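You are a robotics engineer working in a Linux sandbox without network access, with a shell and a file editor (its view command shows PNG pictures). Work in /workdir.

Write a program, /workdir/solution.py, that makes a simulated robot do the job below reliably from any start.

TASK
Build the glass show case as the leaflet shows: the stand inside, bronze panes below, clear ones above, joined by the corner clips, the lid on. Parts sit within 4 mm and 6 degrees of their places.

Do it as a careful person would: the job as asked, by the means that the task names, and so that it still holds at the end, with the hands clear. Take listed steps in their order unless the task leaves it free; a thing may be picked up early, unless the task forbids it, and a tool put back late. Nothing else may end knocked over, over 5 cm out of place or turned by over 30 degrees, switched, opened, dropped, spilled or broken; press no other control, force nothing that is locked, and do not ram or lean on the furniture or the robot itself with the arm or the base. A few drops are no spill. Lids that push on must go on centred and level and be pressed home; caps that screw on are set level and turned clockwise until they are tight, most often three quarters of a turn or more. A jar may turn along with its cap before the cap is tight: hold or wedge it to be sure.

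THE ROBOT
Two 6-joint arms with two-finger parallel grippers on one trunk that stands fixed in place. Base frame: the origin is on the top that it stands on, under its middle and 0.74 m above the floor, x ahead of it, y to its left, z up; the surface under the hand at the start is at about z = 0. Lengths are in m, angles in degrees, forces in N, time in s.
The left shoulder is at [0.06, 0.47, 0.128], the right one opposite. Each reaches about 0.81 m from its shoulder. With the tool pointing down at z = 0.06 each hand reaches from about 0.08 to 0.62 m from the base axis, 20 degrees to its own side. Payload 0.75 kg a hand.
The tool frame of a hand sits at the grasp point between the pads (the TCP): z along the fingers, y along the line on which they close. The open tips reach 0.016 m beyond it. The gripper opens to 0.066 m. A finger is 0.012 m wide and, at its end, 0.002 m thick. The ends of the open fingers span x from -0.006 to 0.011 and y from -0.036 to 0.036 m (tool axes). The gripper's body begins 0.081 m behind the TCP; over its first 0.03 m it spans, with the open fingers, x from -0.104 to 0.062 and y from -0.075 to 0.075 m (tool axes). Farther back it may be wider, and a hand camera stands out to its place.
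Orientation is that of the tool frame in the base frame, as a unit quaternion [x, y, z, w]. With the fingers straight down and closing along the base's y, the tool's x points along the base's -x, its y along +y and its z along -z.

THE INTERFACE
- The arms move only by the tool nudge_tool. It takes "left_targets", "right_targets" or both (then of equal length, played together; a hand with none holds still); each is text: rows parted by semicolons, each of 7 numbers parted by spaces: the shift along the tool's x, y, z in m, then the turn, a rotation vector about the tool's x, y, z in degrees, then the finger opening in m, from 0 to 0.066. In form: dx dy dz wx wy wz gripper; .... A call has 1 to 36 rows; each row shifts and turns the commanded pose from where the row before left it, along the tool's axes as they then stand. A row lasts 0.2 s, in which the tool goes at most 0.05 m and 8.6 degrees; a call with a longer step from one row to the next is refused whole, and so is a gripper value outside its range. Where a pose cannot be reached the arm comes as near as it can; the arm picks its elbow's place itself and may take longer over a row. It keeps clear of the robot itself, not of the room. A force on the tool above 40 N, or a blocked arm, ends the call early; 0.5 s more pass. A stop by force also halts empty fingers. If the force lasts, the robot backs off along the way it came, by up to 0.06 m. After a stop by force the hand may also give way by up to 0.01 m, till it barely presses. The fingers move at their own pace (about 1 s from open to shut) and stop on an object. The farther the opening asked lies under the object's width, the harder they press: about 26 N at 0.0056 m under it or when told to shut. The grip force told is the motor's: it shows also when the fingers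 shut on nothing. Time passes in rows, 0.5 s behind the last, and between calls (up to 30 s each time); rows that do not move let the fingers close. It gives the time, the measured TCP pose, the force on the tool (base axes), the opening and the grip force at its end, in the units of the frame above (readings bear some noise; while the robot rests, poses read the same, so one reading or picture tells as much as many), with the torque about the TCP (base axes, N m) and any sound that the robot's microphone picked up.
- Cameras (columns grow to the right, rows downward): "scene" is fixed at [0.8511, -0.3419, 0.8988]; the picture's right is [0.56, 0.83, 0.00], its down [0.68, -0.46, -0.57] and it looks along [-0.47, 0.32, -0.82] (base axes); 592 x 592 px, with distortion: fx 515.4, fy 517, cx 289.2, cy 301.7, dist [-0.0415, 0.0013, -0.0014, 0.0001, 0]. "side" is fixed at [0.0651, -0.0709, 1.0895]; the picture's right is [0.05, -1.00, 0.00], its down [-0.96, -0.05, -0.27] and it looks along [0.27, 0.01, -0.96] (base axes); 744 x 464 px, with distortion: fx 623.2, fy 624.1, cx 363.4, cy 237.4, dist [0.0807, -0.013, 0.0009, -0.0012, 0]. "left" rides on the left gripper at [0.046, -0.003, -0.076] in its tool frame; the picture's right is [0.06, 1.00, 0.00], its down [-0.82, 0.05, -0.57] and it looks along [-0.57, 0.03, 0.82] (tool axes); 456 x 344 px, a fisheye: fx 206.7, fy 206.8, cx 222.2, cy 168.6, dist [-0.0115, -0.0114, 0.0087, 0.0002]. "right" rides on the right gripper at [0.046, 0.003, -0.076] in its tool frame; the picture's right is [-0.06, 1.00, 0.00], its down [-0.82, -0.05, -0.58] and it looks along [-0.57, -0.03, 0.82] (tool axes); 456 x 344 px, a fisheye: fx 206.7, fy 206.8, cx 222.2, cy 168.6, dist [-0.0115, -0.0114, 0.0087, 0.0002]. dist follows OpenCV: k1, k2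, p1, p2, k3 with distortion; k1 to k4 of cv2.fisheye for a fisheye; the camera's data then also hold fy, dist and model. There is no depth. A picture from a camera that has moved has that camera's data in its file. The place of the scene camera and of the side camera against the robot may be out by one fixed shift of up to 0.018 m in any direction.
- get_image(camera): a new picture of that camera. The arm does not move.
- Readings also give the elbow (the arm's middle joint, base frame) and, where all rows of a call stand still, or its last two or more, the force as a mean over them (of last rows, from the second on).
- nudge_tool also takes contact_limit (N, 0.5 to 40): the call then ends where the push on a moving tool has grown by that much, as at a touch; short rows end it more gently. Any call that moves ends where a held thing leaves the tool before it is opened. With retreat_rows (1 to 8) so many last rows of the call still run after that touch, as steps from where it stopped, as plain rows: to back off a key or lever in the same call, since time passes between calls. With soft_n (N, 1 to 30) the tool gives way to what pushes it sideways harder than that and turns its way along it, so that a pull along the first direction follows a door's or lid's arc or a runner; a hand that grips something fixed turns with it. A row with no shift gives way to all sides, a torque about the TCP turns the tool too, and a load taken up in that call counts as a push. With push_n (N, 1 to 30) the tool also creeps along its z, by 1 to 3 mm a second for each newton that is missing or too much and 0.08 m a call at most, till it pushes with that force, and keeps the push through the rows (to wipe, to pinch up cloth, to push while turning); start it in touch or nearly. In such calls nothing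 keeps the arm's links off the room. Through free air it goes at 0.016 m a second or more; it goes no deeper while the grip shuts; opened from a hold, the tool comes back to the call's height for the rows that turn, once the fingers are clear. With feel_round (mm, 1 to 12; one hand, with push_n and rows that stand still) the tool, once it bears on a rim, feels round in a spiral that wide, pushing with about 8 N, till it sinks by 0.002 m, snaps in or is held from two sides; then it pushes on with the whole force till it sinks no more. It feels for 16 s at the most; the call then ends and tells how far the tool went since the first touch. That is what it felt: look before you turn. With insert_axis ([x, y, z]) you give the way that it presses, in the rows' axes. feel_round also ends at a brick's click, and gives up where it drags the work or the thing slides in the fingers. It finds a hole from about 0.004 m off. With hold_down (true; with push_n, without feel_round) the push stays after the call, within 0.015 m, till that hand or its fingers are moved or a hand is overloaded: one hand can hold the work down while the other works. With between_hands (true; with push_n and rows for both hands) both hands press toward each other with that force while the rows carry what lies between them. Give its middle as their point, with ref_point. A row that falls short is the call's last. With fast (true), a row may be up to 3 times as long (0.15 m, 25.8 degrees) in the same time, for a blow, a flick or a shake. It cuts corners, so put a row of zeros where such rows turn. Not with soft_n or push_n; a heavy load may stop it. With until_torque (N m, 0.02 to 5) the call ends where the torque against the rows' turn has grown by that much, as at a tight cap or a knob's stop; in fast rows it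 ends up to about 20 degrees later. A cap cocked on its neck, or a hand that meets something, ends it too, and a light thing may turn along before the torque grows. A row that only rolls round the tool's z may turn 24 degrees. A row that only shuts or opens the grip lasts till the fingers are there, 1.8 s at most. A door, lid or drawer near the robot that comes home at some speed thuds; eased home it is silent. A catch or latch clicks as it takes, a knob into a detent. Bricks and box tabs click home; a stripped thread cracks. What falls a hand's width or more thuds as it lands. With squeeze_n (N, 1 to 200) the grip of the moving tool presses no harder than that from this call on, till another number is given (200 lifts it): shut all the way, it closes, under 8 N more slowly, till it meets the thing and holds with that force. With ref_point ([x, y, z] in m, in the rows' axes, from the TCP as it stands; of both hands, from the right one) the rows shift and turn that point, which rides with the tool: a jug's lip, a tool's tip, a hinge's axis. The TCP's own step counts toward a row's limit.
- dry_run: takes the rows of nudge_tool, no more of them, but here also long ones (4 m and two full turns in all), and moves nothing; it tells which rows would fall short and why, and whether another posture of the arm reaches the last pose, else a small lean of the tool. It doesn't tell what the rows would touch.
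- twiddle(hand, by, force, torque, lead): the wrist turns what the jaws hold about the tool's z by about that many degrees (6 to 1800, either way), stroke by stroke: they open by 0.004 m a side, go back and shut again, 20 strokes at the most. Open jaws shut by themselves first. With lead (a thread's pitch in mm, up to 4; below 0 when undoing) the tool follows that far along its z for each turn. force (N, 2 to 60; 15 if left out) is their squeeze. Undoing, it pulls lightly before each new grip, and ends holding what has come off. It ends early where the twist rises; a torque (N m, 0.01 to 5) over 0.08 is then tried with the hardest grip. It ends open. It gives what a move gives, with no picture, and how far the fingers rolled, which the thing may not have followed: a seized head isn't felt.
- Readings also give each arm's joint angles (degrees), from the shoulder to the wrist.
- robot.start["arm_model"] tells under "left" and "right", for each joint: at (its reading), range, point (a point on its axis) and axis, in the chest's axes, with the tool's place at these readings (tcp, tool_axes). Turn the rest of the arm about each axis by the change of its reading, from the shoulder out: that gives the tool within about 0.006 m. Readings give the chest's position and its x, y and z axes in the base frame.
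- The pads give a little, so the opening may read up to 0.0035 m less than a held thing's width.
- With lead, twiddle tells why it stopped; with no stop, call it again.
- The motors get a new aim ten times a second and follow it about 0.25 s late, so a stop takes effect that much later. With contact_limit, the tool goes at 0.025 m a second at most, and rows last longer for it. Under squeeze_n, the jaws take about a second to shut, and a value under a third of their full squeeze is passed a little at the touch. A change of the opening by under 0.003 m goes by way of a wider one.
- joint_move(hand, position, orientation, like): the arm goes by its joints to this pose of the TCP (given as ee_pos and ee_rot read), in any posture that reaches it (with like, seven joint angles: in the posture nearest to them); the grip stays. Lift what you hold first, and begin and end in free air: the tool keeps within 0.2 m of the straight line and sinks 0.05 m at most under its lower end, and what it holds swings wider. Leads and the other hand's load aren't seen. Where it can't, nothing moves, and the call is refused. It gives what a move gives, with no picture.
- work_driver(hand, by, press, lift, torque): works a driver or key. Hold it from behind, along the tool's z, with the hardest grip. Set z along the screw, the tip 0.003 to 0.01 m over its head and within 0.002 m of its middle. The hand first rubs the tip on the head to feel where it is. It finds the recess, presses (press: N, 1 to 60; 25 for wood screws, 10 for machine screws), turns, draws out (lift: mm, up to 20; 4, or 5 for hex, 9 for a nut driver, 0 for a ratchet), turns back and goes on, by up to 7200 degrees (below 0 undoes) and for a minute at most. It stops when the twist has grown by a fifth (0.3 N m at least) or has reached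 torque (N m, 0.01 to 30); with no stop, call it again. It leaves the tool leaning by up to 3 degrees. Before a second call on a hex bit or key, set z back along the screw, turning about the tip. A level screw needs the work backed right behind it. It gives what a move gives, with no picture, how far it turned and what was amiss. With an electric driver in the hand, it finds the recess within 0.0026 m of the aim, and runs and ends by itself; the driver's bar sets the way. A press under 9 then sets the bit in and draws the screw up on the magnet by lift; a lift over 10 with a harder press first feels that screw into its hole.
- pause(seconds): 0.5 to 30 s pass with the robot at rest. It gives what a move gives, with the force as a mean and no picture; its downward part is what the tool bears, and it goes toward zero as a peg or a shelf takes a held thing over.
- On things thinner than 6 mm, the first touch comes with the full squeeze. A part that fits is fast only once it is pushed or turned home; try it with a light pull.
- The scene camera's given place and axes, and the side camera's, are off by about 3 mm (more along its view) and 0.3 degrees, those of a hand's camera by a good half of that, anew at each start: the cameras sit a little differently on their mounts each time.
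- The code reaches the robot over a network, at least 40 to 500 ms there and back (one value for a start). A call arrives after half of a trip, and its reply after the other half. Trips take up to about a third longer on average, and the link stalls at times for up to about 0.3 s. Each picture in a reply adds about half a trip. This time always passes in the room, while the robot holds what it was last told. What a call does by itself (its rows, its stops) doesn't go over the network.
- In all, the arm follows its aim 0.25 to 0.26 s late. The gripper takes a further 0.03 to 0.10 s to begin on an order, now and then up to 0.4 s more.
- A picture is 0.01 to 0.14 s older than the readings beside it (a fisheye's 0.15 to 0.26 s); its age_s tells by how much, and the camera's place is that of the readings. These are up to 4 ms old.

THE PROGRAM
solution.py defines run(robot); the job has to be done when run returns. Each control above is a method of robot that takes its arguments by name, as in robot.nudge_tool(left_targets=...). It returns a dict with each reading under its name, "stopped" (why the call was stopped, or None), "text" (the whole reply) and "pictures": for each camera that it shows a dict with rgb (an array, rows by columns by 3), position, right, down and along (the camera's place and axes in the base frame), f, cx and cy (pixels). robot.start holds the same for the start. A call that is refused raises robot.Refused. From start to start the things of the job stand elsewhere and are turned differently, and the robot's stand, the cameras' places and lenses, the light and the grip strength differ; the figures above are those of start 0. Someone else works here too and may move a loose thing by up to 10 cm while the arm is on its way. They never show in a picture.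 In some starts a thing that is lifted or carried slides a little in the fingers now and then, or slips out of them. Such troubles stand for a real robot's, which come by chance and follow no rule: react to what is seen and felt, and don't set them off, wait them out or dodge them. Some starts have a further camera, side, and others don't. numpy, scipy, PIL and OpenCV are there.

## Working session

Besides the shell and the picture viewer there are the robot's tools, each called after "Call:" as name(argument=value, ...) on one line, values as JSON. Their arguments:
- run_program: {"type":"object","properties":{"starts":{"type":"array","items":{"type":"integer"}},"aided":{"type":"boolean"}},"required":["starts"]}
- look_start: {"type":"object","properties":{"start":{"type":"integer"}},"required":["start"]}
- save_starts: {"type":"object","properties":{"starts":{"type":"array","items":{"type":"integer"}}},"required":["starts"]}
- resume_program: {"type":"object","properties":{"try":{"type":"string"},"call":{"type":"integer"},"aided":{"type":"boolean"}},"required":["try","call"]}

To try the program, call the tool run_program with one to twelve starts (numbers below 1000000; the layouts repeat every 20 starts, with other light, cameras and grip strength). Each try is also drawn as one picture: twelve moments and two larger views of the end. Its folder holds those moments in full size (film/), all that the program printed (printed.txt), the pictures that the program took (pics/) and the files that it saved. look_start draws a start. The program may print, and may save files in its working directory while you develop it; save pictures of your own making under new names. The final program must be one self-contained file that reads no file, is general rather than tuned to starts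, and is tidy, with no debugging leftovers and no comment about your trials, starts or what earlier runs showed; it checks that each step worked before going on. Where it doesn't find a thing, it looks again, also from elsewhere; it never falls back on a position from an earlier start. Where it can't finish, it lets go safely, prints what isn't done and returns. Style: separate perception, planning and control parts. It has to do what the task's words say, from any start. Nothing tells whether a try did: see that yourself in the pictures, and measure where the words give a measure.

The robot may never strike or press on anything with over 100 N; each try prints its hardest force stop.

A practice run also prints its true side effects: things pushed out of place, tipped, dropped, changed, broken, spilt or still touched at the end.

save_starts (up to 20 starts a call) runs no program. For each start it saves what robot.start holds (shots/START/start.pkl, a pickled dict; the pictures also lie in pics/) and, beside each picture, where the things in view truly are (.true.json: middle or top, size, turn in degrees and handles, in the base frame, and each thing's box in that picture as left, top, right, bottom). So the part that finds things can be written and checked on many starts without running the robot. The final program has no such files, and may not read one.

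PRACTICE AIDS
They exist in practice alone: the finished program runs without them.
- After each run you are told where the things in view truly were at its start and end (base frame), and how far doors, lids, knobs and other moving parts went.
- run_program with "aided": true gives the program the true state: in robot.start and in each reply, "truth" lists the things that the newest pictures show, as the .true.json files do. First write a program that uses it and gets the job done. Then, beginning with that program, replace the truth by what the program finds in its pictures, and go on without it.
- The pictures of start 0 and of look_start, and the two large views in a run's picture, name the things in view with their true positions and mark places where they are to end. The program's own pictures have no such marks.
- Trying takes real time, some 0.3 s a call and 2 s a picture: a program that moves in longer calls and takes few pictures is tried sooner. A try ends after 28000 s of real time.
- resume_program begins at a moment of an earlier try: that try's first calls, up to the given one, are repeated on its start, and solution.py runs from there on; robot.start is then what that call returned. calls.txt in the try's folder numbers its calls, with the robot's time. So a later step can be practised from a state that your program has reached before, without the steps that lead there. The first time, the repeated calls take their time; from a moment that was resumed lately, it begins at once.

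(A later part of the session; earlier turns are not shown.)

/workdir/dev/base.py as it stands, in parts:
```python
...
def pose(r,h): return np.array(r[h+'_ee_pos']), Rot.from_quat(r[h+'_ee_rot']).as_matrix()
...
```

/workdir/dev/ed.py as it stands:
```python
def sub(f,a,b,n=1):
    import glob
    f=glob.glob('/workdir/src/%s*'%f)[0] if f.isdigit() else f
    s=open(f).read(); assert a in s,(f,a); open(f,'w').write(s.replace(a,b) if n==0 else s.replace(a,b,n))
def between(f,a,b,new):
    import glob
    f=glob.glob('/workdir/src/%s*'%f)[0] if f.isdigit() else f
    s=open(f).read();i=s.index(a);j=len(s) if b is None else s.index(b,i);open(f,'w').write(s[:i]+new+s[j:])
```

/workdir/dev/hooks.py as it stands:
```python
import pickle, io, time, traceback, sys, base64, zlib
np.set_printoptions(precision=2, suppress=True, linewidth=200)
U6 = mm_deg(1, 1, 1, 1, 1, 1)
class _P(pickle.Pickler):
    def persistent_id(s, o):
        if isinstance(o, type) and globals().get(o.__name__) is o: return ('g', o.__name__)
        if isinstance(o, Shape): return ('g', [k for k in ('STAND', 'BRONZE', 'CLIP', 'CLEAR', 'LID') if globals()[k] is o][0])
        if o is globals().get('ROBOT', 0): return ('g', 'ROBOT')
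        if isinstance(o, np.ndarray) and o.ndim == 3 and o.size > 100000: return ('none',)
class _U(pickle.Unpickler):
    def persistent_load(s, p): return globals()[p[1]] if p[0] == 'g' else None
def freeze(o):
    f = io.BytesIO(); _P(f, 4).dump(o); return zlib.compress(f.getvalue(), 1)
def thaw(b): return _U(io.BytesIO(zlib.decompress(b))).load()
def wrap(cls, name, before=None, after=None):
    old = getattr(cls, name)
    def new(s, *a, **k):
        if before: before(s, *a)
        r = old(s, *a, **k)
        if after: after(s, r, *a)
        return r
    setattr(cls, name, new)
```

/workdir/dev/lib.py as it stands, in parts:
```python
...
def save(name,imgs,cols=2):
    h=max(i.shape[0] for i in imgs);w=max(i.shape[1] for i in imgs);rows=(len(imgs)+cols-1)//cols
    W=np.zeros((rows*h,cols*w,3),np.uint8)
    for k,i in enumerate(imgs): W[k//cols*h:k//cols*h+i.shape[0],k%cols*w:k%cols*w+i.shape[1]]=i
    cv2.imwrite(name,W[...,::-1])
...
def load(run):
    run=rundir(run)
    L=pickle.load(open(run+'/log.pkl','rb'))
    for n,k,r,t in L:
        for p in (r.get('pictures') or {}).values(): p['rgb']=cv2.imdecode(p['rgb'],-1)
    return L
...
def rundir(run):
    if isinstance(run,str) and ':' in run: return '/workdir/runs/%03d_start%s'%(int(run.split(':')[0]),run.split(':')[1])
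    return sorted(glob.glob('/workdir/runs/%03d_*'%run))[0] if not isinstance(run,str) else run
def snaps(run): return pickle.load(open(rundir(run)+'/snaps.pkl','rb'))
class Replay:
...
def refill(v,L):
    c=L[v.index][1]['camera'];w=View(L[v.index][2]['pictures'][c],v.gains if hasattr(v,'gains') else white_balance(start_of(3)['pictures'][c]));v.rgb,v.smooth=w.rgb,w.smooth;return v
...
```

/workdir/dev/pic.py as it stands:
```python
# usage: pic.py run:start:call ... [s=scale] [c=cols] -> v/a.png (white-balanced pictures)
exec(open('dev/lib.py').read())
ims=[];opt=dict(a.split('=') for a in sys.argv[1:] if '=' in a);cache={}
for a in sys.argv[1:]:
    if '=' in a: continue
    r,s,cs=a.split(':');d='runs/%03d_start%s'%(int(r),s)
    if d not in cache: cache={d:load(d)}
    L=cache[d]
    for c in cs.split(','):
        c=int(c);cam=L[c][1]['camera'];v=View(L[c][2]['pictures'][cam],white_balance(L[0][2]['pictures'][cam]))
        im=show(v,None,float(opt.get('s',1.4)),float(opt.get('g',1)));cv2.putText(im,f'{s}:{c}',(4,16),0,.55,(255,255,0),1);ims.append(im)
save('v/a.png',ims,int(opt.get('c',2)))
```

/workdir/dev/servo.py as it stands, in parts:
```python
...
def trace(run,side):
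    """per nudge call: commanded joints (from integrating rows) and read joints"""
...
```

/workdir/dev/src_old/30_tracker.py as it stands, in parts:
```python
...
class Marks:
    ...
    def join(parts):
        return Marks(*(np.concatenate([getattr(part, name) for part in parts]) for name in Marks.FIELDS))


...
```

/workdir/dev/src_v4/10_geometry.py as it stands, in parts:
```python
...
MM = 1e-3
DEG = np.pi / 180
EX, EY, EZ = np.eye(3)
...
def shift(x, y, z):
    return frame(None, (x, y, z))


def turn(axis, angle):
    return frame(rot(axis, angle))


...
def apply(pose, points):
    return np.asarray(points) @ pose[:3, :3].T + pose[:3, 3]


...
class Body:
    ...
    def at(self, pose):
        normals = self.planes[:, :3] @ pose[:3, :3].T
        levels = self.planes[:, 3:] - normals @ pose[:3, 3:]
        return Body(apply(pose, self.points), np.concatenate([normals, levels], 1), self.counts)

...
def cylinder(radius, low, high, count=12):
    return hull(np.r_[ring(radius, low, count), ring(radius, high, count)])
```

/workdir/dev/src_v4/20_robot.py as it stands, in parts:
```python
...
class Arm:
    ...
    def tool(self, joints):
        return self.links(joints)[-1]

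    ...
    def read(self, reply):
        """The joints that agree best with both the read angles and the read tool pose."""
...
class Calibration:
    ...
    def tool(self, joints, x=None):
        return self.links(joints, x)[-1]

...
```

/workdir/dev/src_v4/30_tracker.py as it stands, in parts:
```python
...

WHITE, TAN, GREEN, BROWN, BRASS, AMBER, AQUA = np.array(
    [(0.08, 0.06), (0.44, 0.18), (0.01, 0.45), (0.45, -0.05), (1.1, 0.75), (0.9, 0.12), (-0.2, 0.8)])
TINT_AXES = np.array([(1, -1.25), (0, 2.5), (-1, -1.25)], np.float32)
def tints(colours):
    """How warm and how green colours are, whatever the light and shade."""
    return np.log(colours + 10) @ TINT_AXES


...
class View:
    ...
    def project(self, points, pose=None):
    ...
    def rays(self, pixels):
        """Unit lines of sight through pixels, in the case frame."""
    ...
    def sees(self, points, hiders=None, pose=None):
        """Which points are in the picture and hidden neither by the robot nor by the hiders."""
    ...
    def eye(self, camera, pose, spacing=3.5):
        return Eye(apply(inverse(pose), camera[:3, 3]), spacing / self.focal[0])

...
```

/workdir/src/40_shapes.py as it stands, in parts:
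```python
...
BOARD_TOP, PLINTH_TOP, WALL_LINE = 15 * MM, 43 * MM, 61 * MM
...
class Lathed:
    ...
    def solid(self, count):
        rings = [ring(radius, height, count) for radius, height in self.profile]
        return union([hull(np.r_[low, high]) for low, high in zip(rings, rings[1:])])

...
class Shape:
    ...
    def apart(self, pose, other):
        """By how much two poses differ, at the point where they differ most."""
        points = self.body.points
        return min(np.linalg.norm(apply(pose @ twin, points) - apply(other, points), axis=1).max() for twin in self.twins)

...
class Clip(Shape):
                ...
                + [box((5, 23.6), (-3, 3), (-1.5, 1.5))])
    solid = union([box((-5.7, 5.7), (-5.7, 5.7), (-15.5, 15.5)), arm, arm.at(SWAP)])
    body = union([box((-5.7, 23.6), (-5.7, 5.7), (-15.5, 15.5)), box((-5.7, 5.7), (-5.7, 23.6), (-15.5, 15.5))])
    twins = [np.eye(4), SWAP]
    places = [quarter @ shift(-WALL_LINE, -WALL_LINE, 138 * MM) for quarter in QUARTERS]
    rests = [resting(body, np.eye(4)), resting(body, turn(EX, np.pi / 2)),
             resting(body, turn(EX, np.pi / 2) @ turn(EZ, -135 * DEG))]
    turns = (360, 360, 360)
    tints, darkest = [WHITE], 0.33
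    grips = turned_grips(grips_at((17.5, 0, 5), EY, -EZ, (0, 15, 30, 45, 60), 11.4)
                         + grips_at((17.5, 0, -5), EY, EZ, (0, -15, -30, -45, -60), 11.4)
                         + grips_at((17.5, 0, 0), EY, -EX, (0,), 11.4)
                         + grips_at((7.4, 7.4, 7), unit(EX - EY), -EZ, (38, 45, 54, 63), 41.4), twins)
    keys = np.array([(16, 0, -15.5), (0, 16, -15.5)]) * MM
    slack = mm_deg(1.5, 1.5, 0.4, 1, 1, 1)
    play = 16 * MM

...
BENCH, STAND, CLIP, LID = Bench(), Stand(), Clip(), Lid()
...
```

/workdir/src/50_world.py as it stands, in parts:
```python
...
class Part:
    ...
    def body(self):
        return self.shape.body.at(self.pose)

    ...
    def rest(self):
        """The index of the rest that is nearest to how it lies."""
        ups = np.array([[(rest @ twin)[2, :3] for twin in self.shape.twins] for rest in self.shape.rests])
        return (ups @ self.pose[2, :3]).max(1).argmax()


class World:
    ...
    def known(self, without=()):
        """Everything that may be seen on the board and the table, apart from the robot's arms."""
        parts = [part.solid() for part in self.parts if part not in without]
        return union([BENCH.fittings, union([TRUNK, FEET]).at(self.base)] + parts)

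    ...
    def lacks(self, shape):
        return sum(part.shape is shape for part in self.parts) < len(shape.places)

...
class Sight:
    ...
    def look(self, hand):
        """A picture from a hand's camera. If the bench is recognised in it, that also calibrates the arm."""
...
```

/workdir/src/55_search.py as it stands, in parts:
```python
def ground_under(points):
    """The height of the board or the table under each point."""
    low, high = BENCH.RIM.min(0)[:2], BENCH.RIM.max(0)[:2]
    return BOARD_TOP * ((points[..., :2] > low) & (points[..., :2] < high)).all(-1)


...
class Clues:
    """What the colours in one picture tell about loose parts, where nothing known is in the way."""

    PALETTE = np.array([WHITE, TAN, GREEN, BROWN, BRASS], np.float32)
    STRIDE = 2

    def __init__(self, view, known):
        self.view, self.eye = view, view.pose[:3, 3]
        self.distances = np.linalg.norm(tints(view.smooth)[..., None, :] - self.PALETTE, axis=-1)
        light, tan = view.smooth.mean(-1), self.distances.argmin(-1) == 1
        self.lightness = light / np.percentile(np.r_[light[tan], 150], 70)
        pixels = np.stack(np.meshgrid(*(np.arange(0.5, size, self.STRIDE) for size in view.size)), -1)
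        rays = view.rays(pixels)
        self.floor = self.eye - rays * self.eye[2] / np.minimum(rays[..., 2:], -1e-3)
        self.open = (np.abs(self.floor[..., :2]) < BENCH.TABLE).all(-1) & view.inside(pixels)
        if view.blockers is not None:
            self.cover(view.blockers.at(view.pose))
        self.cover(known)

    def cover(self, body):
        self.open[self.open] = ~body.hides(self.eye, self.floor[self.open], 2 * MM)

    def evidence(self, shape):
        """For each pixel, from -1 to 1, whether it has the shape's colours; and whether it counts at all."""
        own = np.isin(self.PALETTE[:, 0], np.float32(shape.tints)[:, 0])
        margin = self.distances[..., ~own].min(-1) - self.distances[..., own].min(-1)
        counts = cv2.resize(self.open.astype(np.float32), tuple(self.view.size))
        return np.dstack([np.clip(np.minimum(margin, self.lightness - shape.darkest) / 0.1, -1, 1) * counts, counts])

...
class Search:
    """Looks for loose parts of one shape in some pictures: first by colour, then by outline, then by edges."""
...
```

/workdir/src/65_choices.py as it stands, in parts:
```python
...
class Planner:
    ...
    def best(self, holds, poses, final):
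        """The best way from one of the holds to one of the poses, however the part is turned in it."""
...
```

```bash
cd /workdir; f() { grep -v "judged" runs/018_start$1/trace.txt | awk -v a=$2 -v b=$3 '$1>=a && $1<=b' | cut -c1-150; }; f 308 140 186 | grep -v "meas "; f 308 366 460 | grep -v "meas \|moved"; cat > dev/tr.py <<'EOF'
# usage: tr.py run:start name a b : truth of things with that name over calls a..b, when it changes
exec(open('dev/lib.py').read())
L=load(sys.argv[1]);pl=np.array([t for l in L for t in (l[2].get('truth') or []) if t['name']=='case plinth'][0]['centre'])*(1,1,0);seen=[]
for i,l in enumerate(L):
    for t in l[2].get('truth') or []:
        k=(tuple(((np.array(t['centre'])-pl)/MM).round().astype(int).tolist()),t['yaw'],t['tilt'])
        if sys.argv[2] in t['name'] and k not in seen:
            seen.append(k)
            if int(sys.argv[3])<=i<=int(sys.argv[4]): print(i,*k,end=' ; ')
print()
EOF
python3 dev/tr.py 18:308 bronze 140 186;  python3 dev/tr.py 18:308 clip 366 470; python3 dev/tr.py 18:319 stand 0 50
```

```text
141    lined 0.7 -0.0 -0.4 | -0.0 -0.0 -0.2 rot 0.1 -0.2 0.4
143    hold -2.4 0.2 1.9 0.0 -0.5 -0.2
143   survey keys -2.1 0.5 28.4 | -2.4 -0.4 21.1 rot -0.1 3.8 -0.5 seat 0.0 0.0 0.0 0.0 0.0 0.0 w 4.7
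147    lined -0.1 0.6 -0.6 | -0.4 0.6 -0.2 rot 0.2 0.0 0.1
148    stroked, above aim by -2.0 at 61.2 -2.2 39.8
149    moved l 7 off -0.1 0.0 -0.6 -0.2 -0.1 0.1 contact
150    moved l 4 off 0.0 -0.3 2.3 -0.6 -0.1 -0.1 contact
152    hold -2.3 0.2 1.7 0.1 -1.0 -0.4
152   survey keys -0.6 -0.1 0.2 | -0.6 0.1 -0.0 rot -0.0 0.1 0.1 seat 0.0 0.0 0.0 0.0 0.0 0.0 w 4.7
152   ENTERED
152 true_up
152 let_go
154    moved l 6 off -0.2 -0.8 3.7 -0.6 -0.3 0.0 
156 CHECKED bronze pane -0.4 -0.7 -0.1 -0.1 0.7 1.2
156 FETCH bronze pane left from 131.0 175.0 15.0 rest - lean 15 t 978
157    moved l 30 off 1.5 -0.2 -0.8 -0.2 -0.1 0.1 
159    moved l 7 off -0.6 -0.3 -0.1 -0.0 -0.1 -0.2 
161    moved l 5 off 1.9 -1.2 -0.0 -0.0 -0.3 -0.0 
162    hold 2.2 -1.1 4.4 -0.2 -43.5 -1.2
162 DELIVER left to -61.0 0.0 27.3 final cost 0.1 lean 15
162 insert
164 TROUBLE the right arm: stopped in row 1 (left hand): the held thing left the tool; the commanded pose is now the measured one
164 recover
165 search
166    moved l 2 off 3.3 0.7 -14.0 1.0 1.0 0.1 
168    moved l 15 off 2.6 -0.9 -8.2 0.4 0.8 -0.1 
170    moved l 15 off 1.8 -0.0 -8.2 0.5 0.4 -0.0 
172    moved l 5 off 2.1 1.6 -3.5 0.2 0.5 -0.3 
174    moved l 9 off -3.3 -10.8 10.7 -2.4 -1.0 -1.4 
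176    moved l 21 off 0.8 2.6 -7.5 1.0 0.3 -0.3 
177 FETCH bronze pane left from 130.5 173.1 15.7 rest - lean 16 t 1073
178    moved l 17 off 0.5 0.8 -9.2 0.5 0.4 -0.3 
180    moved l 7 off -1.2 1.1 -6.1 0.4 0.1 -0.3 
181    moved l 2 off 1.2 -0.4 0.2 -0.0 -0.4 -0.1 
183    moved l 5 off 1.4 0.1 -1.7 0.2 -0.2 -0.1 
184    hold 1.8 0.6 1.3 -0.4 -0.5 0.4
184 DELIVER left to -61.0 0.0 27.3 final cost 0.1 lean 15
184 insert
186    moved r 43 off -0.2 -0.6 0.7 -0.1 -0.3 0.1 
369 CHECKED clip -0.0 -0.3 -0.6 -0.1 -1.2 -0.7
369 FETCH clip left from 0.4 311.1 30.9 rest 0 lean 30 t 1857
375    hold -0.1 -0.4 4.1 1.2 10.6 -1.0
375 DELIVER left to 61.0 -61.0 138.0 final cost 0.8 lean 30
375 insert
377 TROUBLE there is no free way for the left arm
377 recover
377 DELIVER left to 70.4 312.7 30.5 regrip cost 1.2 lean 19
379    hold 1.5 -0.1 0.8 -0.8 10.3 -0.1
381 let_go
383 FETCH clip left from 72.2 314.6 30.5 rest 0 lean 30 t 1944
385 TROUBLE the clip is not where it was
385 recover
387 search
417 FETCH clip left from 39.0 461.8 21.0 rest 2 lean 27 t 2236
425    hold 5.7 0.2 -0.0 0.2 1.7 0.3
425 DELIVER left to -61.0 61.0 138.0 final cost 2.9 lean 63
425 insert
428 TROUBLE the left arm: stopped in row 6 (left hand): the held thing left the tool; the commanded pose is now the measured one
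428 recover
430 search
436 FETCH clip left from -17.4 399.5 20.7 rest 1 lean 44 t 2333
443 TROUBLE the fingers missed the clip
443 recover
446 search
458 FETCH clip left from -108.2 152.3 30.5 rest 0 lean 0 t 2444
460 TROUBLE the clip is not where it was
460 recover
140 (64, 2, 107) -90.0 4 ; 141 (61, 2, 106) -91.0 4 ; 144 (62, 0, 105) -90.0 5 ; 145 (62, 1, 103) -90.0 5 ; 146 (62, 2, 103) -90.0 4 ; 147 (61, 1, 104) -90.0 5 ; 148 (61, 1, 94) -90.0 4 ; 149 (1, -60, 82) -180.0 0 ; 149 (61, 1, 88) -90.0 1 ; 149 (-1, 61, 82) -180.0 0 ; 150 (61, 0, 81) -90.0 0 ; 153 (61, 0, 82) -90.0 0 ; 160 (130, 175, 70) -90.0 1 ; 161 (135, 173, 70) -90.0 5 ; 174 (137, 173, 69) -90.0 8 ; 176 (135, 172, 70) -90.0 5 ; 182 (136, 172, 70) -90.0 6 ; 183 (137, 173, 102) -90.0 5 ; 184 (138, 173, 102) -90.0 5 ; 185 (139, 172, 107) -90.0 4 ; 186 (139, 172, 108) -90.0 4 ; 
373 (11, 304, 31) 98.0 0 ; 374 (11, 303, 63) 98.0 0 ; 375 (11, 302, 63) 98.0 0 ; 376 (12, 301, 66) 98.0 1 ; 377 (12, 301, 67) 98.0 1 ; 378 (62, 323, 66) -82.0 11 ; 380 (61, 321, 34) -80.0 11 ; 381 (61, 324, 32) -82.0 6 ; 382 (61, 326, 31) -82.0 0 ; 423 (39, 462, 9) -169.0 90 ; 424 (40, 468, 41) -168.0 89 ; 426 (-54, 54, 155) 81.0 2 ; 427 (52, 53, 138) 1.0 0 ; 427 (-91, 161, 30) 114.0 91 ; 428 (-91, 160, 29) 178.0 90 ; 
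0 (215, 398, 34) -51.0 0 ; 44 (216, 398, 66) -51.0 0 ; 46 (1, 2, 105) -6.0 5 ; 47 (2, 3, 86) -6.0 5 ; 48 (2, 5, 79) -5.0 5 ; 
```

```bash
cd /workdir; python3 - <<'EOF'
exec(open('dev/lib.py').read())
L=load('18:308')
for i in [159,160,161,162,163,164,419,420,421,422,423,424,425,426,427,428]:
    n,k,r,t=L[i];print(i,n,{a:(b.count(';')+1 if 'targets' in a else b) for a,b in k.items()},r.get('clock'),r.get('left_width'),r.get('left_finger_force'),r.get('left_ee_pos'),r.get('left_force'),r.get('stopped'),[l for l in r['text'].split('\n') if 'sound' in l.lower() or 'hear' in l.lower()])
print(L[427][2]['text'][:900])
EOF
grep -v "judged" runs/018_start308/trace.txt | awk '$1>=417 && $1<=428' | cut -c1-120; python3 dev/pic.py 18:308:158,162,419,425 s=1.5
```

```text
159 nudge_tool {'left_targets': 9} 403.4 0.0208 0.0 [0.3848, 0.1209, 0.1155] [0.1, -0.7, 2.6] None []
160 nudge_tool {'left_targets': 2} 405.0 0.0044 26.9 [0.3843, 0.1205, 0.1136] [2.1, -0.7, 7.7] None []
161 nudge_tool {'left_targets': 7} 407.2 0.0 20.9 [0.3868, 0.1193, 0.1475] [-0.2, -0.1, -2.8] None []
162 get_image {'camera': 'left'} None None None None None None []
163 nudge_tool {'right_targets': 36} 410.6 0.0 21.6 [0.3876, 0.1183, 0.1493] [2.5, -1.8, 1.2] stopped in row 1 (left hand): the held thing left the tool; the commanded pose is now the measured one []
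164 joint_move {'hand': 'right', 'position': [0.1947181230954847, -0.07585799755056377, 0.15012141021274014], 'like': [92.68801906046475, 4.292610538111085, 0.0, 116.44567741117879, -62.96224632905828, 59.32021917000861, -147.47316943074074], 'orientation': [0.6042890656534167, 0.6582129925918676, 0.3984448642249732, 0.20695910631745873]} 411.6 0.0 21.2 [0.3875, 0.1183, 0.1491] [1.2, -1.7, 0.8] None []
419 get_image {'camera': 'left'} None None None None None None []
420 nudge_tool {'left_targets': 10} 1023.0 0.0576 0.0 [0.285, 0.4345, 0.0131] [1.1, -0.4, 2.9] None []
421 nudge_tool {'left_targets': 4} 1024.6 0.0576 0.0 [0.2835, 0.4316, 0.0129] [-0.6, 0.4, 1.8] None []
422 nudge_tool {'left_targets': 3} 1026.0 0.0576 0.1 [0.2833, 0.4335, 0.013] [2.0, -0.5, -2.0] None []
423 nudge_tool {'left_targets': 2} 1027.9 0.0393 26.7 [0.2828, 0.4335, 0.0131] [2.8, -0.2, -0.4] None []
424 nudge_tool {'left_targets': 7} 1030.1 0.0393 27.0 [0.285, 0.4397, 0.0457] [0.1, 0.2, -4.4] None []
425 get_image {'camera': 'left'} None None None None None None []
426 nudge_tool {'left_targets': 32} 1039.0 0.0385 25.5 [0.1758, -0.001, 0.1759] [0.2, 4.7, -0.1] None []
427 nudge_tool {'left_targets': 6} 1041.2 0.0 20.3 [0.1752, -0.0021, 0.1513] [-0.9, 0.9, 0.1] stopped in row 6 (left hand): the held thing left the tool; the commanded pose is now the measured one []
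428 joint_move {'hand': 'left', 'position': [0.1758272541778381, -0.0043742239619223855, 0.17601921598923329], 'like': [90.80846606651976, 5.263010024665208, 0.0, 119.32962781048735, -97.98326742866686, 38.25475927093894, 120.79381865905769], 'orientation': [0.3308460012731399, 0.7603019465930667, -0.24401991244895138, 0.5029275850227077]} 1042.2 0.0 20.0 [0.1762, -0.0023, 0.1537] [1.5, 1.2, -3.4] None []
clock: 1041.2
left_ee_pos: [0.1752, -0.0021, 0.1513]
left_ee_rot: [0.346, 0.768, -0.226, 0.49]
left_force: [-0.9, 0.9, 0.1]
left_torque: [-0.03, -0.07, 0.05]
left_width: 0.0
left_finger_force: 20.3
left_joint angles: [90.7, 7.4, 0.0, 120.2, -97.7, 37.6, 120.6]
left_elbow: [0.0573, 0.3718, 0.4178]
right_ee_pos: [0.2679, -0.4529, 0.2119]
right_ee_rot: [-0.04, 0.995, 0.005, 0.089]
right_force: [-1.2, 0.0, -0.2]
right_torque: [-0.02, -0.04, 0.04]
right_width: 0.0659
right_finger_force: 0.1
right_joint angles: [4.5, -35.7, 0.0, 125.3, 0.2, 80.3, -0.2]
right_elbow: [-0.0663, -0.4776, 0.405]
left joints allow a turn about the tool's z of: [290.0, -50.0]
chest position: [-0.0001, 0.0001, 0.1279]
chest axes: [[1.0, 0.0, 0.0], [0.0, 1.0, 0.0], [0.0, 0.0, 1.0]]
stopped in row 6 (left hand): the held thing left the tool; the commanded pose is now the measured one
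417    meas clip sup 0.30 n 37 d 0.1 0.0 -1.1 0.9 1.0 0.1
417    meas clip sup 0.18 n 29 d -0.5 -0.0 -1.1 0.0 -0.3 -0.0
417    meas clip sup 0.12 n 22 d 0.2 0.2 -0.0 0.0 0.0 -0.6
417    meas clip sup 0.08 n 25 d 0.1 -0.1 0.0 -0.0 -0.0 -0.2
417    meas clip sup 0.11 n 31 d -0.7 0.6 -0.1 -1.2 -1.1 0.0
417    meas clip sup 0.07 n 27 d 1.2 0.5 0.0 0.0 -0.0 0.8
417 FETCH clip left from 39.0 461.8 21.0 rest 2 lean 27 t 2236
418    moved l 15 off 1.9 4.4 -1.4 1.5 -0.3 0.2 
419    meas clip sup 0.72 n 81 d -0.3 -0.7 -0.8 0.6 0.5 0.0
420    moved l 8 off 1.9 5.7 -1.2 1.2 -0.2 0.5 
421    moved l 2 off 0.4 2.8 -1.4 1.0 0.1 -0.2 
422    moved l 1 off 0.2 4.7 -1.3 1.0 0.1 0.0 
424    moved l 5 off 1.1 5.5 -1.2 1.2 -0.3 -0.3 
425    meas clip sup 0.69 n 101 d -0.8 -1.2 0.2 0.6 -0.4 0.3
425    hold 5.7 0.2 -0.0 0.2 1.7 0.3
425 DELIVER left to -61.0 61.0 138.0 final cost 2.9 lean 63
425 insert
426    moved l 30 off -1.0 1.9 2.0 -0.8 0.8 0.1 
428 TROUBLE the left arm: stopped in row 6 (left hand): the held thing left the tool; the commanded pose is now the meas
428 recover
```

View /workdir/v/a.png

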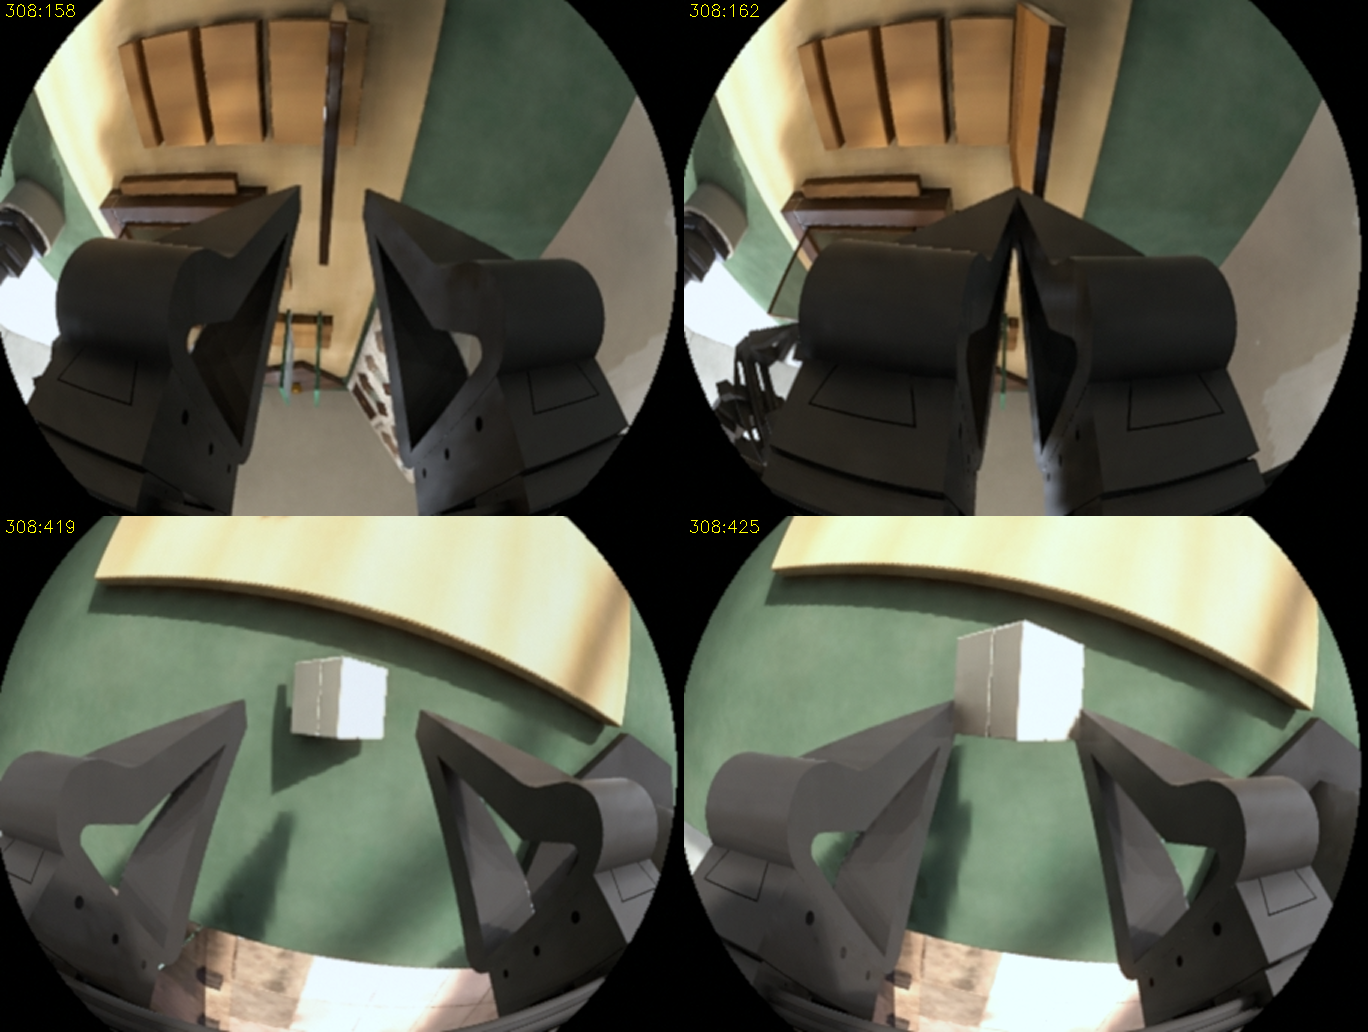

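```bash
cd /workdir; cat > dev/mkviews.py <<'EOF'
# usage: mkviews.py rundir... : replays looks of the left hand that show loose parts -> dev/views/<name>.pkl
exec(open('dev/lib.py').read())
os.makedirs('dev/views',exist_ok=True)
for d in sys.argv[1:]:
    L=load(d);pl=np.array([t for l in L for t in (l[2].get('truth') or []) if t['name']=='case plinth'][0]['centre'])*(1,1,0);out=[]
    for tag,i,b in snaps(d):
        if tag!='look' or i+1>=len(L): continue
        T=[dict(t,centre=np.array(t['centre'])-pl) for t in L[i+1][2].get('truth') or []]
        loose=[t for t in T if t['name'] in('corner clip','display stand','case lid') and t['centre'][2]<.055]
        ROBOT=Replay(L,i);S,hand=thaw(b)
        if hand.part is not None or not any(np.linalg.norm(t['centre']-hand.tool()[:3,3])<.33 for t in loose): continue
        v=S.look(hand);v.index=i+1;out.append((i+1,freeze((S,v)),T))
    pickle.dump(out,open('dev/views/%s.pkl'%d.split('/')[-1],'wb'));print(d,len(out),flush=True)
EOF
ls -d runs/018_* | xargs -P2 -n6 python3 dev/mkviews.py
```

```text
runs/018_start300 60
runs/018_start306 67
runs/018_start301 55
runs/018_start308 107
runs/018_start302 41
runs/018_start309 34
runs/018_start303 50
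runs/018_start310 45
runs/018_start304 75
runs/018_start312 39
runs/018_start305 66
runs/018_start319 66
```

```bash
cd /workdir; cat > dev/vlib.py <<'EOF'
exec(open('dev/lib.py').read())
ROBOT=None
def viewsets(pattern='*'):
    for f in sorted(glob.glob('dev/views/%s.pkl'%pattern)):
        name=f.split('/')[-1][:-4];L=load('runs/'+name);items=[]
        for i,b,T in pickle.load(open(f,'rb')):
            S,v=thaw(b);items.append((i,S,v,T))
        yield name,L,items
def mask_of(v,body):
    m=np.zeros(v.size[::-1],np.uint8)
    for piece in np.split(body.points,body.first_points[1:]):
        u=v.project(piece)
        if np.abs(u).max()<2000: cv2.fillConvexPoly(m,cv2.convexHull((u*16).astype(np.int32)),1,shift=4)
    return m
def upright(t): return shift(*t['centre'])@turn(EZ,(t['yaw']+180)*DEG)@shift(-.009,-.009,0)
EOF
cat > dev/pix.py <<'EOF'
exec(open('dev/vlib.py').read())
D=[];rng=np.random.default_rng(0)
for n,(name,L,items) in enumerate(viewsets()):
    for i,S,v,T in items[::2]:
        if not v.located or v.hand.side!='left': continue
        refill(v,L);W=S.world;loose=[t for t in T if t['name'] in('corner clip','display stand','case lid') and t['centre'][2]<.055]
        C=Clues(v,W.known([p for p in W.parts if p.shape.rests and p.place is None]))
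        op=cv2.erode(cv2.resize(C.open.astype(np.uint8),tuple(v.size),interpolation=cv2.INTER_NEAREST),np.ones((7,7)))>0
        floor=cv2.resize(C.floor.astype(np.float32),tuple(v.size));eye=v.pose[:3,3];top=eye+(floor-eye)*(eye[2]-.015)/eye[2]
        near=np.linalg.norm(floor-eye,axis=-1)<.45
        onb=(ground_under(top)>0).astype(np.uint8);b=cv2.erode(onb,np.ones((9,9)))>0;g=cv2.erode(((ground_under(floor)==0)&(onb==0)).astype(np.uint8),np.ones((9,9)))>0
        occ=np.zeros_like(onb);clip=np.zeros_like(onb)
        for t in loose:
            occ|=mask_of(v,cylinder(24 if 'clip' in t['name'] else 45,-20 if 'clip' in t['name'] else -40,20 if 'clip' in t['name'] else 40).at(shift(*t['centre'])))
            if 'clip' in t['name'] and t['tilt']==0 and np.linalg.norm(t['centre']-eye)<.35: clip|=cv2.erode(mask_of(v,CLIP.solid.at(upright(t))),np.ones((4,4)))
        f=np.dstack([tints(v.smooth),np.log(v.smooth.mean(-1)+10),v.smooth.max(-1)]);B=b&op&(occ==0)&near
        if B.sum()<500: continue
        ref=np.r_[np.median(f[B][:,:2],0),np.percentile(f[B][:,2],70),0]
        for lab,m in enumerate(((clip>0)&op&(onb>0),(clip>0)&op&(onb==0),B,g&op&(occ==0)&near)):
            x=f[m];x=x[rng.permutation(len(x))[:400 if lab<2 else 1500]];D.append(np.c_[np.full(len(x),lab),np.full(len(x),n),x,np.tile(ref[:3],(len(x),1))])
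    print(name,ref,flush=True)
np.save('dev/pix.npy',np.concatenate(D))
EOF
time python3 dev/pix.py; cat > dev/pixplot.py <<'EOF'
import numpy as np,cv2
D=np.load('dev/pix.npy');lab=D[:,0];ims=[]
def plot(x,y,xr,yr,title):
    im=np.zeros((420,420,3))
    for l,c in ((0,(1,0,0)),(1,(.7,0,.7)),(2,(0,.9,0)),(3,(0,.2,1))):
        h=np.histogram2d(y[lab==l],x[lab==l],420//3,[yr,xr])[0];h=np.log1p(h/h.sum()*3e4)/6;im+=cv2.resize(h[::-1],(420,420),interpolation=0)[...,None]*c
    im=(im.clip(0,1)*255).astype(np.uint8)
    for v in np.arange(-3,3,.2):
        a=int((v-xr[0])/(xr[1]-xr[0])*420);b=int(420-(v-yr[0])/(yr[1]-yr[0])*420)
        if 0<=a<420: im[::6,a]=200;cv2.putText(im,'%.1f'%v,(a,415),0,.35,(255,255,255))
        if 0<=b<420: im[b,::6]=200;cv2.putText(im,'%.1f'%v,(0,b),0,.35,(255,255,255))
    cv2.putText(im,title,(40,14),0,.5,(255,255,255));return im
t1,t2,l=D[:,2],D[:,3],D[:,4]-D[:,8]
r1=[plot(t1,t2,(-.5,1),(-.4,.9),'t1 t2'),plot(t1,l,(-.5,1),(-2.2,.6),'t1 light'),plot(t2,l,(-.4,.9),(-2.2,.6),'t2 light')]
a,b=t1-D[:,6],t2-D[:,7]
r2=[plot(a,b,(-.9,.6),(-.6,.7),'rel t1 t2'),plot(a,l,(-.9,.6),(-2.2,.6),'rel t1 light'),plot(b,l,(-.6,.7),(-2.2,.6),'rel t2 light')]
cv2.imwrite('v/a.png',np.vstack([np.hstack(r1),np.hstack(r2)])[...,::-1])
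EOF
python3 dev/pixplot.py
```

```text
018_start300 [0.47 0.2  4.93 0.  ]
018_start301 [0.45 0.2  5.06 0.  ]
018_start302 [0.41 0.17 5.1  0.  ]
018_start303 [0.46 0.18 5.31 0.  ]
018_start304 [0.42 0.17 5.34 0.  ]
018_start305 [0.42 0.18 5.12 0.  ]
018_start306 [0.44 0.19 5.11 0.  ]
018_start308 [0.2  0.24 5.4  0.  ]
018_start309 [0.43 0.17 4.9  0.  ]
018_start310 [0.4  0.18 5.28 0.  ]
018_start312 [0.45 0.19 5.   0.  ]
018_start319 [0.42 0.18 5.26 0.  ]
real	2m38.968s
user	2m15.052s
sys	0m15.638s
```

View /workdir/v/a.png

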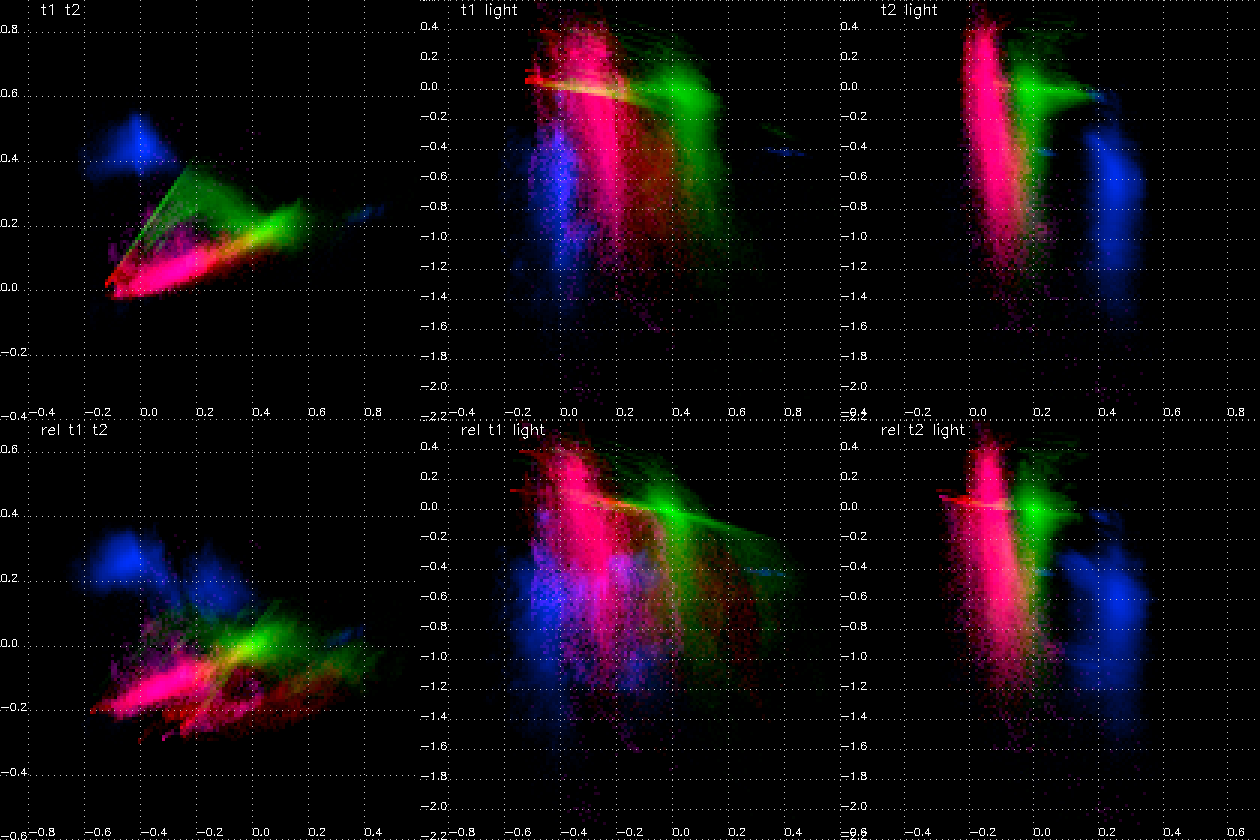

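```bash
cd /workdir; cat > dev/det2.py <<'EOF'
# usage: det2.py pattern : detection benchmark on explore views and search triples of the views sets
exec(open('dev/vlib.py').read())
if os.environ.get('X'): exec(os.environ['X'])
NAMES={'clip':'corner clip','stand':'display stand','lid':'case lid'}
def verdict(p,T):
    shape=p.shape;c=apply(p.pose,(shape.solid.points.max(0)+shape.solid.points.min(0))/2)
    ts=[t for t in T if t['name']==NAMES[shape.name]]
    if not ts: return None,'FALSE'
    t=min(ts,key=lambda t:np.linalg.norm(t['centre']-c));e=np.linalg.norm(t['centre']-c)
    tilt=np.degrees(np.arccos(abs(p.pose[2,2])));ok=e<.005 and abs(tilt-min(t['tilt'],180-t['tilt']))<12
    if ok and shape is CLIP and t['tilt']==0: ok=shape.apart(p.pose,upright(t))<.005
    return t,'ok' if ok else 'WRONG(%.0fmm r%d)'%(e/MM,p.rest()) if e<.025 else 'FALSE'
MER=[]
wrap(Search,'judge',None,lambda s,r,*a:MER.append(r))
tot=collections.Counter()
for name,L,items in viewsets(sys.argv[1]):
    tr=open('runs/%s/trace.txt'%name).read().split('\n');by={i:(S,v,T) for i,S,v,T in items}
    groups=[[i for i in by if i<=22][1:]]
    for l in tr:
        if l.endswith(' search'):
            k=int(l.split()[0]);g=[i for i in by if k<i<=k+9][:3]
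            if len(g)==3 and len(groups)<int(os.environ.get('G',4)): groups.append(g)
    for g in groups:
        S=by[g[-1]][0];V=[refill(by[i][1],L) for i in g];T={(t['name'],*t['centre'].round(2)):t for i in g for t in by[i][2] if t['centre'][2]<.055}.values()
        S.world.parts=[p for p in S.world.parts if p.racked or p.place is not None];n0=len(S.world.parts);t0=time.time()
        C=[Clues(v,S.world.known()) for v in V];o=[];hit=[]
        for shape in (LID,STAND,CLIP):
            while S.world.lacks(shape):
                MER.clear();p=Search(S,C,shape).best();m=sorted((r[0] for r in MER),reverse=True)[:2]
                if p is None:
                    if m: o.append('(%s rej %.2f)'%(shape.name,m[0]))
                    break
                S.world.parts.append(p);t,w=verdict(p,T);hit.append(t);tot[w[:5]]+=1
                o.append('%s %s %s'%(shape.name[0],w,'/'.join('%.2f'%x for x in m)))
                for c in C: c.cover(p.solid())
        for t in T:
            if t['name'] in NAMES.values() and not any(t is h for h in hit):
                n=sum(bool(v.sees(t['centre'][None])[0]) and np.linalg.norm(v.pose[:3,3]-t['centre'])<.36 for v in V)
                if n>=2: o.append('MISSED %s %s seen %d'%(t['name'],(t['centre']/MM).round(),n));tot['miss']+=1
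        print(name[-3:],g[0],' | '.join(o),'%.0fs'%(time.time()-t0),flush=True)
print(dict(tot))
EOF
python3 - <<'EOF'
exec(open('dev/ed.py').read())
between('55','    PALETTE = np.array','        pixels = np.stack(np.meshgrid','''    PALETTE = np.array([GREY, TAN, GREEN, BROWN, BRASS], np.float32)
    IN_SHADE = np.array([(0.2, 0.05), (0.08, 0.01), (0, 0), (0, 0), (0, 0)], np.float32)
    STRIDE = 2

    def __init__(self, view, known):
        self.view, self.eye = view, view.pose[:3, 3]
        found, light = tints(view.smooth), view.smooth.mean(-1) + 10
        self.lightness = light / np.percentile(np.r_[light[np.linalg.norm(found - TAN, axis=-1) < 0.15], 160], 70)
        shade = np.clip(-np.log(self.lightness), -0.2, 1.1)[..., None, None]
        self.distances = np.linalg.norm(found[..., None, :] - self.PALETTE - shade * self.IN_SHADE, axis=-1)
''')
sub('55','''        if view.blockers is not None:
            self.cover(view.blockers.at(view.pose))
''','''        glaring = (view.smooth[::self.STRIDE, ::self.STRIDE, 1] + 10) / view.gains[1] > 255
        self.open &= ~(glaring & (ground_under(self.floor + rays * BOARD_TOP / np.minimum(rays[..., 2:], -1e-3)) > 0))
        if view.blockers is not None:
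            self.cover(view.blockers.at(view.pose))
''')
sub('30','''WHITE, TAN, GREEN, BROWN, BRASS, AMBER, AQUA = np.array(
    [(0.08, 0.06), (0.44, 0.18),''','''WHITE, GREY, TAN, GREEN, BROWN, BRASS, AMBER, AQUA = np.array(
    [(0.08, 0.06), (0.17, 0.07), (0.44, 0.18),''')
sub('40','tints, darkest = [WHITE], 0.33','tints, darkest = [GREY], 0.27')
EOF
time ( (python3 dev/det2.py '018_start30[0-5]' > /tmp/a.txt 2>&1 &  python3 dev/det2.py '018_start3[01][6-9]' > /tmp/b.txt 2>&1; python3 dev/det2.py '018_start31[0-2]' >> /tmp/b.txt 2>&1; wait) ); cat /tmp/a.txt /tmp/b.txt
```

```text
300 4 l ok 1.91/1.91 | s ok 1.54/0.84 | c ok 2.14/1.38 | c ok 2.27/1.57 | c ok 2.26/1.72 | c ok 2.49/1.91 27s
300 42 s ok 1.63/0.95 | c ok 2.29/1.67 | c ok 2.38/1.65 | c ok 2.43/1.73 | c ok 1.86/1.60 12s
300 52 s ok 1.41/0.63 | c WRONG(3mm r1) 2.06/1.99 | c ok 2.01/1.89 | c ok 1.84/1.62 | c WRONG(2mm r1) 1.67/1.65 13s
300 62 s ok 1.66/0.93 | c ok 2.26/1.67 | c ok 2.39/1.63 | c ok 2.46/1.76 | c ok 1.80/1.57 11s
301 7 l ok 1.87/1.87 | (stand rej 1.34) | c WRONG(2mm r0) 1.93/1.83 | c ok 2.01/1.45 | c ok 1.95/1.67 | c WRONG(2mm r0) 1.59/1.41 29s
301 238 c ok 1.85/1.81 5s
301 255 c ok 2.60/1.90 5s
302 7 l ok 2.12 | s ok 1.54/0.56 | c ok 2.50/1.63 | c ok 2.16/1.81 | c ok 2.18/1.81 | c ok 2.09/1.90 27s
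303 4 l ok 1.52/1.52 | s ok 1.94/1.04 | c ok 2.26/1.64 | c ok 2.05/1.33 | c ok 2.31/1.96 | c ok 2.02/1.56 29s
304 7 l ok 1.67/1.66 | s ok 2.00/1.05 | c ok 2.04/1.60 | c ok 2.39/1.66 | c ok 1.43/1.05 | c ok 1.36/1.27 36s
304 24 (stand rej 1.34) | c WRONG(12mm r0) 1.80/1.37 | c WRONG(11mm r1) 1.74/1.70 12s
304 192 c ok 2.43/2.00 | c ok 2.13/1.53 | c ok 1.75/1.06 | (clip rej 1.33) | MISSED corner clip [-26. 298.  31.] seen 3 9s
304 238 c ok 2.35/1.44 | c ok 1.84/1.54 | (clip rej 1.04) 9s
305 4 l ok 1.53/1.53 | s ok 2.09/1.13 | c ok 2.26/1.50 | c ok 1.76/1.15 | c WRONG(3mm r0) 1.43/1.07 | c ok 1.78/1.35 36s
305 24 c ok 2.10/1.86 | c WRONG(10mm r2) 1.44/1.43 | c WRONG(4mm r0) 1.81/1.72 | c WRONG(22mm r1) 1.82/1.66 12s
305 445 c ok 1.91/1.58 3s
{'ok': 54, 'WRONG': 10, 'miss': 1}
306 7 l ok 1.95/1.95 | s ok 1.57/0.83 | c ok 2.47/1.60 | c ok 2.37/1.82 | c ok 2.31/1.67 | c ok 2.25/2.02 33s
306 24 (lid rej 0.82) | s WRONG(21mm r1) 1.72/1.63 | c ok 2.22/1.72 | c WRONG(3mm r1) 2.46/2.11 | (clip rej 1.26) 18s
306 45 s ok 1.57/0.80 | c ok 2.35/1.76 | c ok 2.48/1.81 | c ok 2.20/1.36 | c ok 2.14/1.39 18s
306 332 c ok 2.06/1.36 | c ok 2.36/1.70 | c ok 2.17/1.84 10s
308 4 l ok 1.83/1.83 | s ok 1.66/0.68 | c ok 2.38/1.68 | c ok 2.13/1.47 | c ok 1.66/1.20 | c ok 2.05/1.36 30s
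308 167 c ok 2.12/1.77 | c FALSE 1.82/1.79 | (clip rej 1.21) | MISSED corner clip [ 90. 340.  31.] seen 2 12s
308 389 c ok 2.42/1.59 | c ok 1.61/1.13 8s
308 432 (clip rej 0.98) | MISSED corner clip [-91. 160.  29.] seen 3 9s
309 7 l ok 1.61 | s ok 1.84/0.86 | c ok 2.34/1.71 | c ok 2.23/1.55 | c ok 2.30/1.73 | c ok 2.02/0.93 36s
319 4 l ok 1.78/1.77 | c ok 2.09/1.68 | c ok 2.62/2.12 | c ok 2.07/1.39 | c ok 1.97/1.30 | MISSED display stand [215. 398.  34.] seen 2 26s
319 24 (lid rej 1.13) | s ok 2.02/1.39 | c ok 2.16/2.00 | c ok 2.51/2.34 | c WRONG(4mm r0) 1.48/1.41 | (clip rej 1.29) 19s
319 35 s ok 1.82/0.76 | c ok 2.52/2.32 | c WRONG(5mm r0) 1.60/1.44 | c ok 1.79/1.77 | c ok 1.66/1.46 10s
319 302 c ok 2.63/2.25 | c ok 1.90/1.26 6s
{'ok': 44, 'WRONG': 4, 'FALSE': 1, 'miss': 3}
310 7 l ok 1.53 | s ok 1.83/0.97 | c ok 1.87/1.75 | c ok 2.03/1.84 | c ok 2.26/1.86 | c ok 2.49/2.24 26s
312 4 l ok 1.96/1.96 | s ok 1.60/0.88 | c ok 2.16/1.83 | c ok 2.38/1.60 | c ok 2.23/1.81 | c ok 2.11/1.81 38s
{'ok': 12}
real	5m11.796s
user	9m36.828s
sys	0m10.557s
```

```bash
cd /workdir; cat > dev/crops.py <<'EOF'
# usage: crops.py name:first:x,y ... : crops of a clip in a group of views, with evidence
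exec(open('dev/vlib.py').read())
ims=[]
for a in sys.argv[1:]:
    n,k,xy=a.split(':');k=int(k);xy=np.array(eval(xy))*MM
    (name,L,items),=viewsets('*'+n);g=[it for it in items if k<=it[0]<=(22 if k<22 else k+8) and it[2].hand.side=='left'][:4];row=[];row2=[]
    for i,S,v,T in g:
        refill(v,L);t=min((t for it in g for t in it[3] if 'clip' in t['name']),key=lambda t:np.linalg.norm(t['centre'][:2]-xy))
        S.world.parts=[p for p in S.world.parts if p.racked or p.place is not None];E=Clues(v,S.world.known()).evidence(CLIP)
        u=v.project(t['centre'][None])[0];M=np.float32([[3.5,0,105-3.5*u[0]],[0,3.5,105-3.5*u[1]]])
        im=cv2.warpAffine((255*(v.rgb.clip(0,255)/255)**.8).astype(np.uint8),M,(210,210),flags=cv2.INTER_CUBIC);cv2.putText(im,f'{n}:{i}',(2,12),0,.4,(255,0,0))
        row.append(im);row2.append(cv2.warpAffine((np.dstack([E[...,0].clip(0,1),1-E[...,1],(-E[...,0]).clip(0,1)*.5])*255).astype(np.uint8),M,(210,210)))
    z=[np.zeros((210,210,3),np.uint8)]*(4-len(row));ims+=row+z+row2+z
save('v/a.png',ims,8)
EOF
python3 dev/crops.py 301:7:84,457 301:7:80,295 304:7:-26,298 304:7:85,285 305:4:71,315 308:432:-91,160 304:192:-26,298
```

```text
(no output)
```

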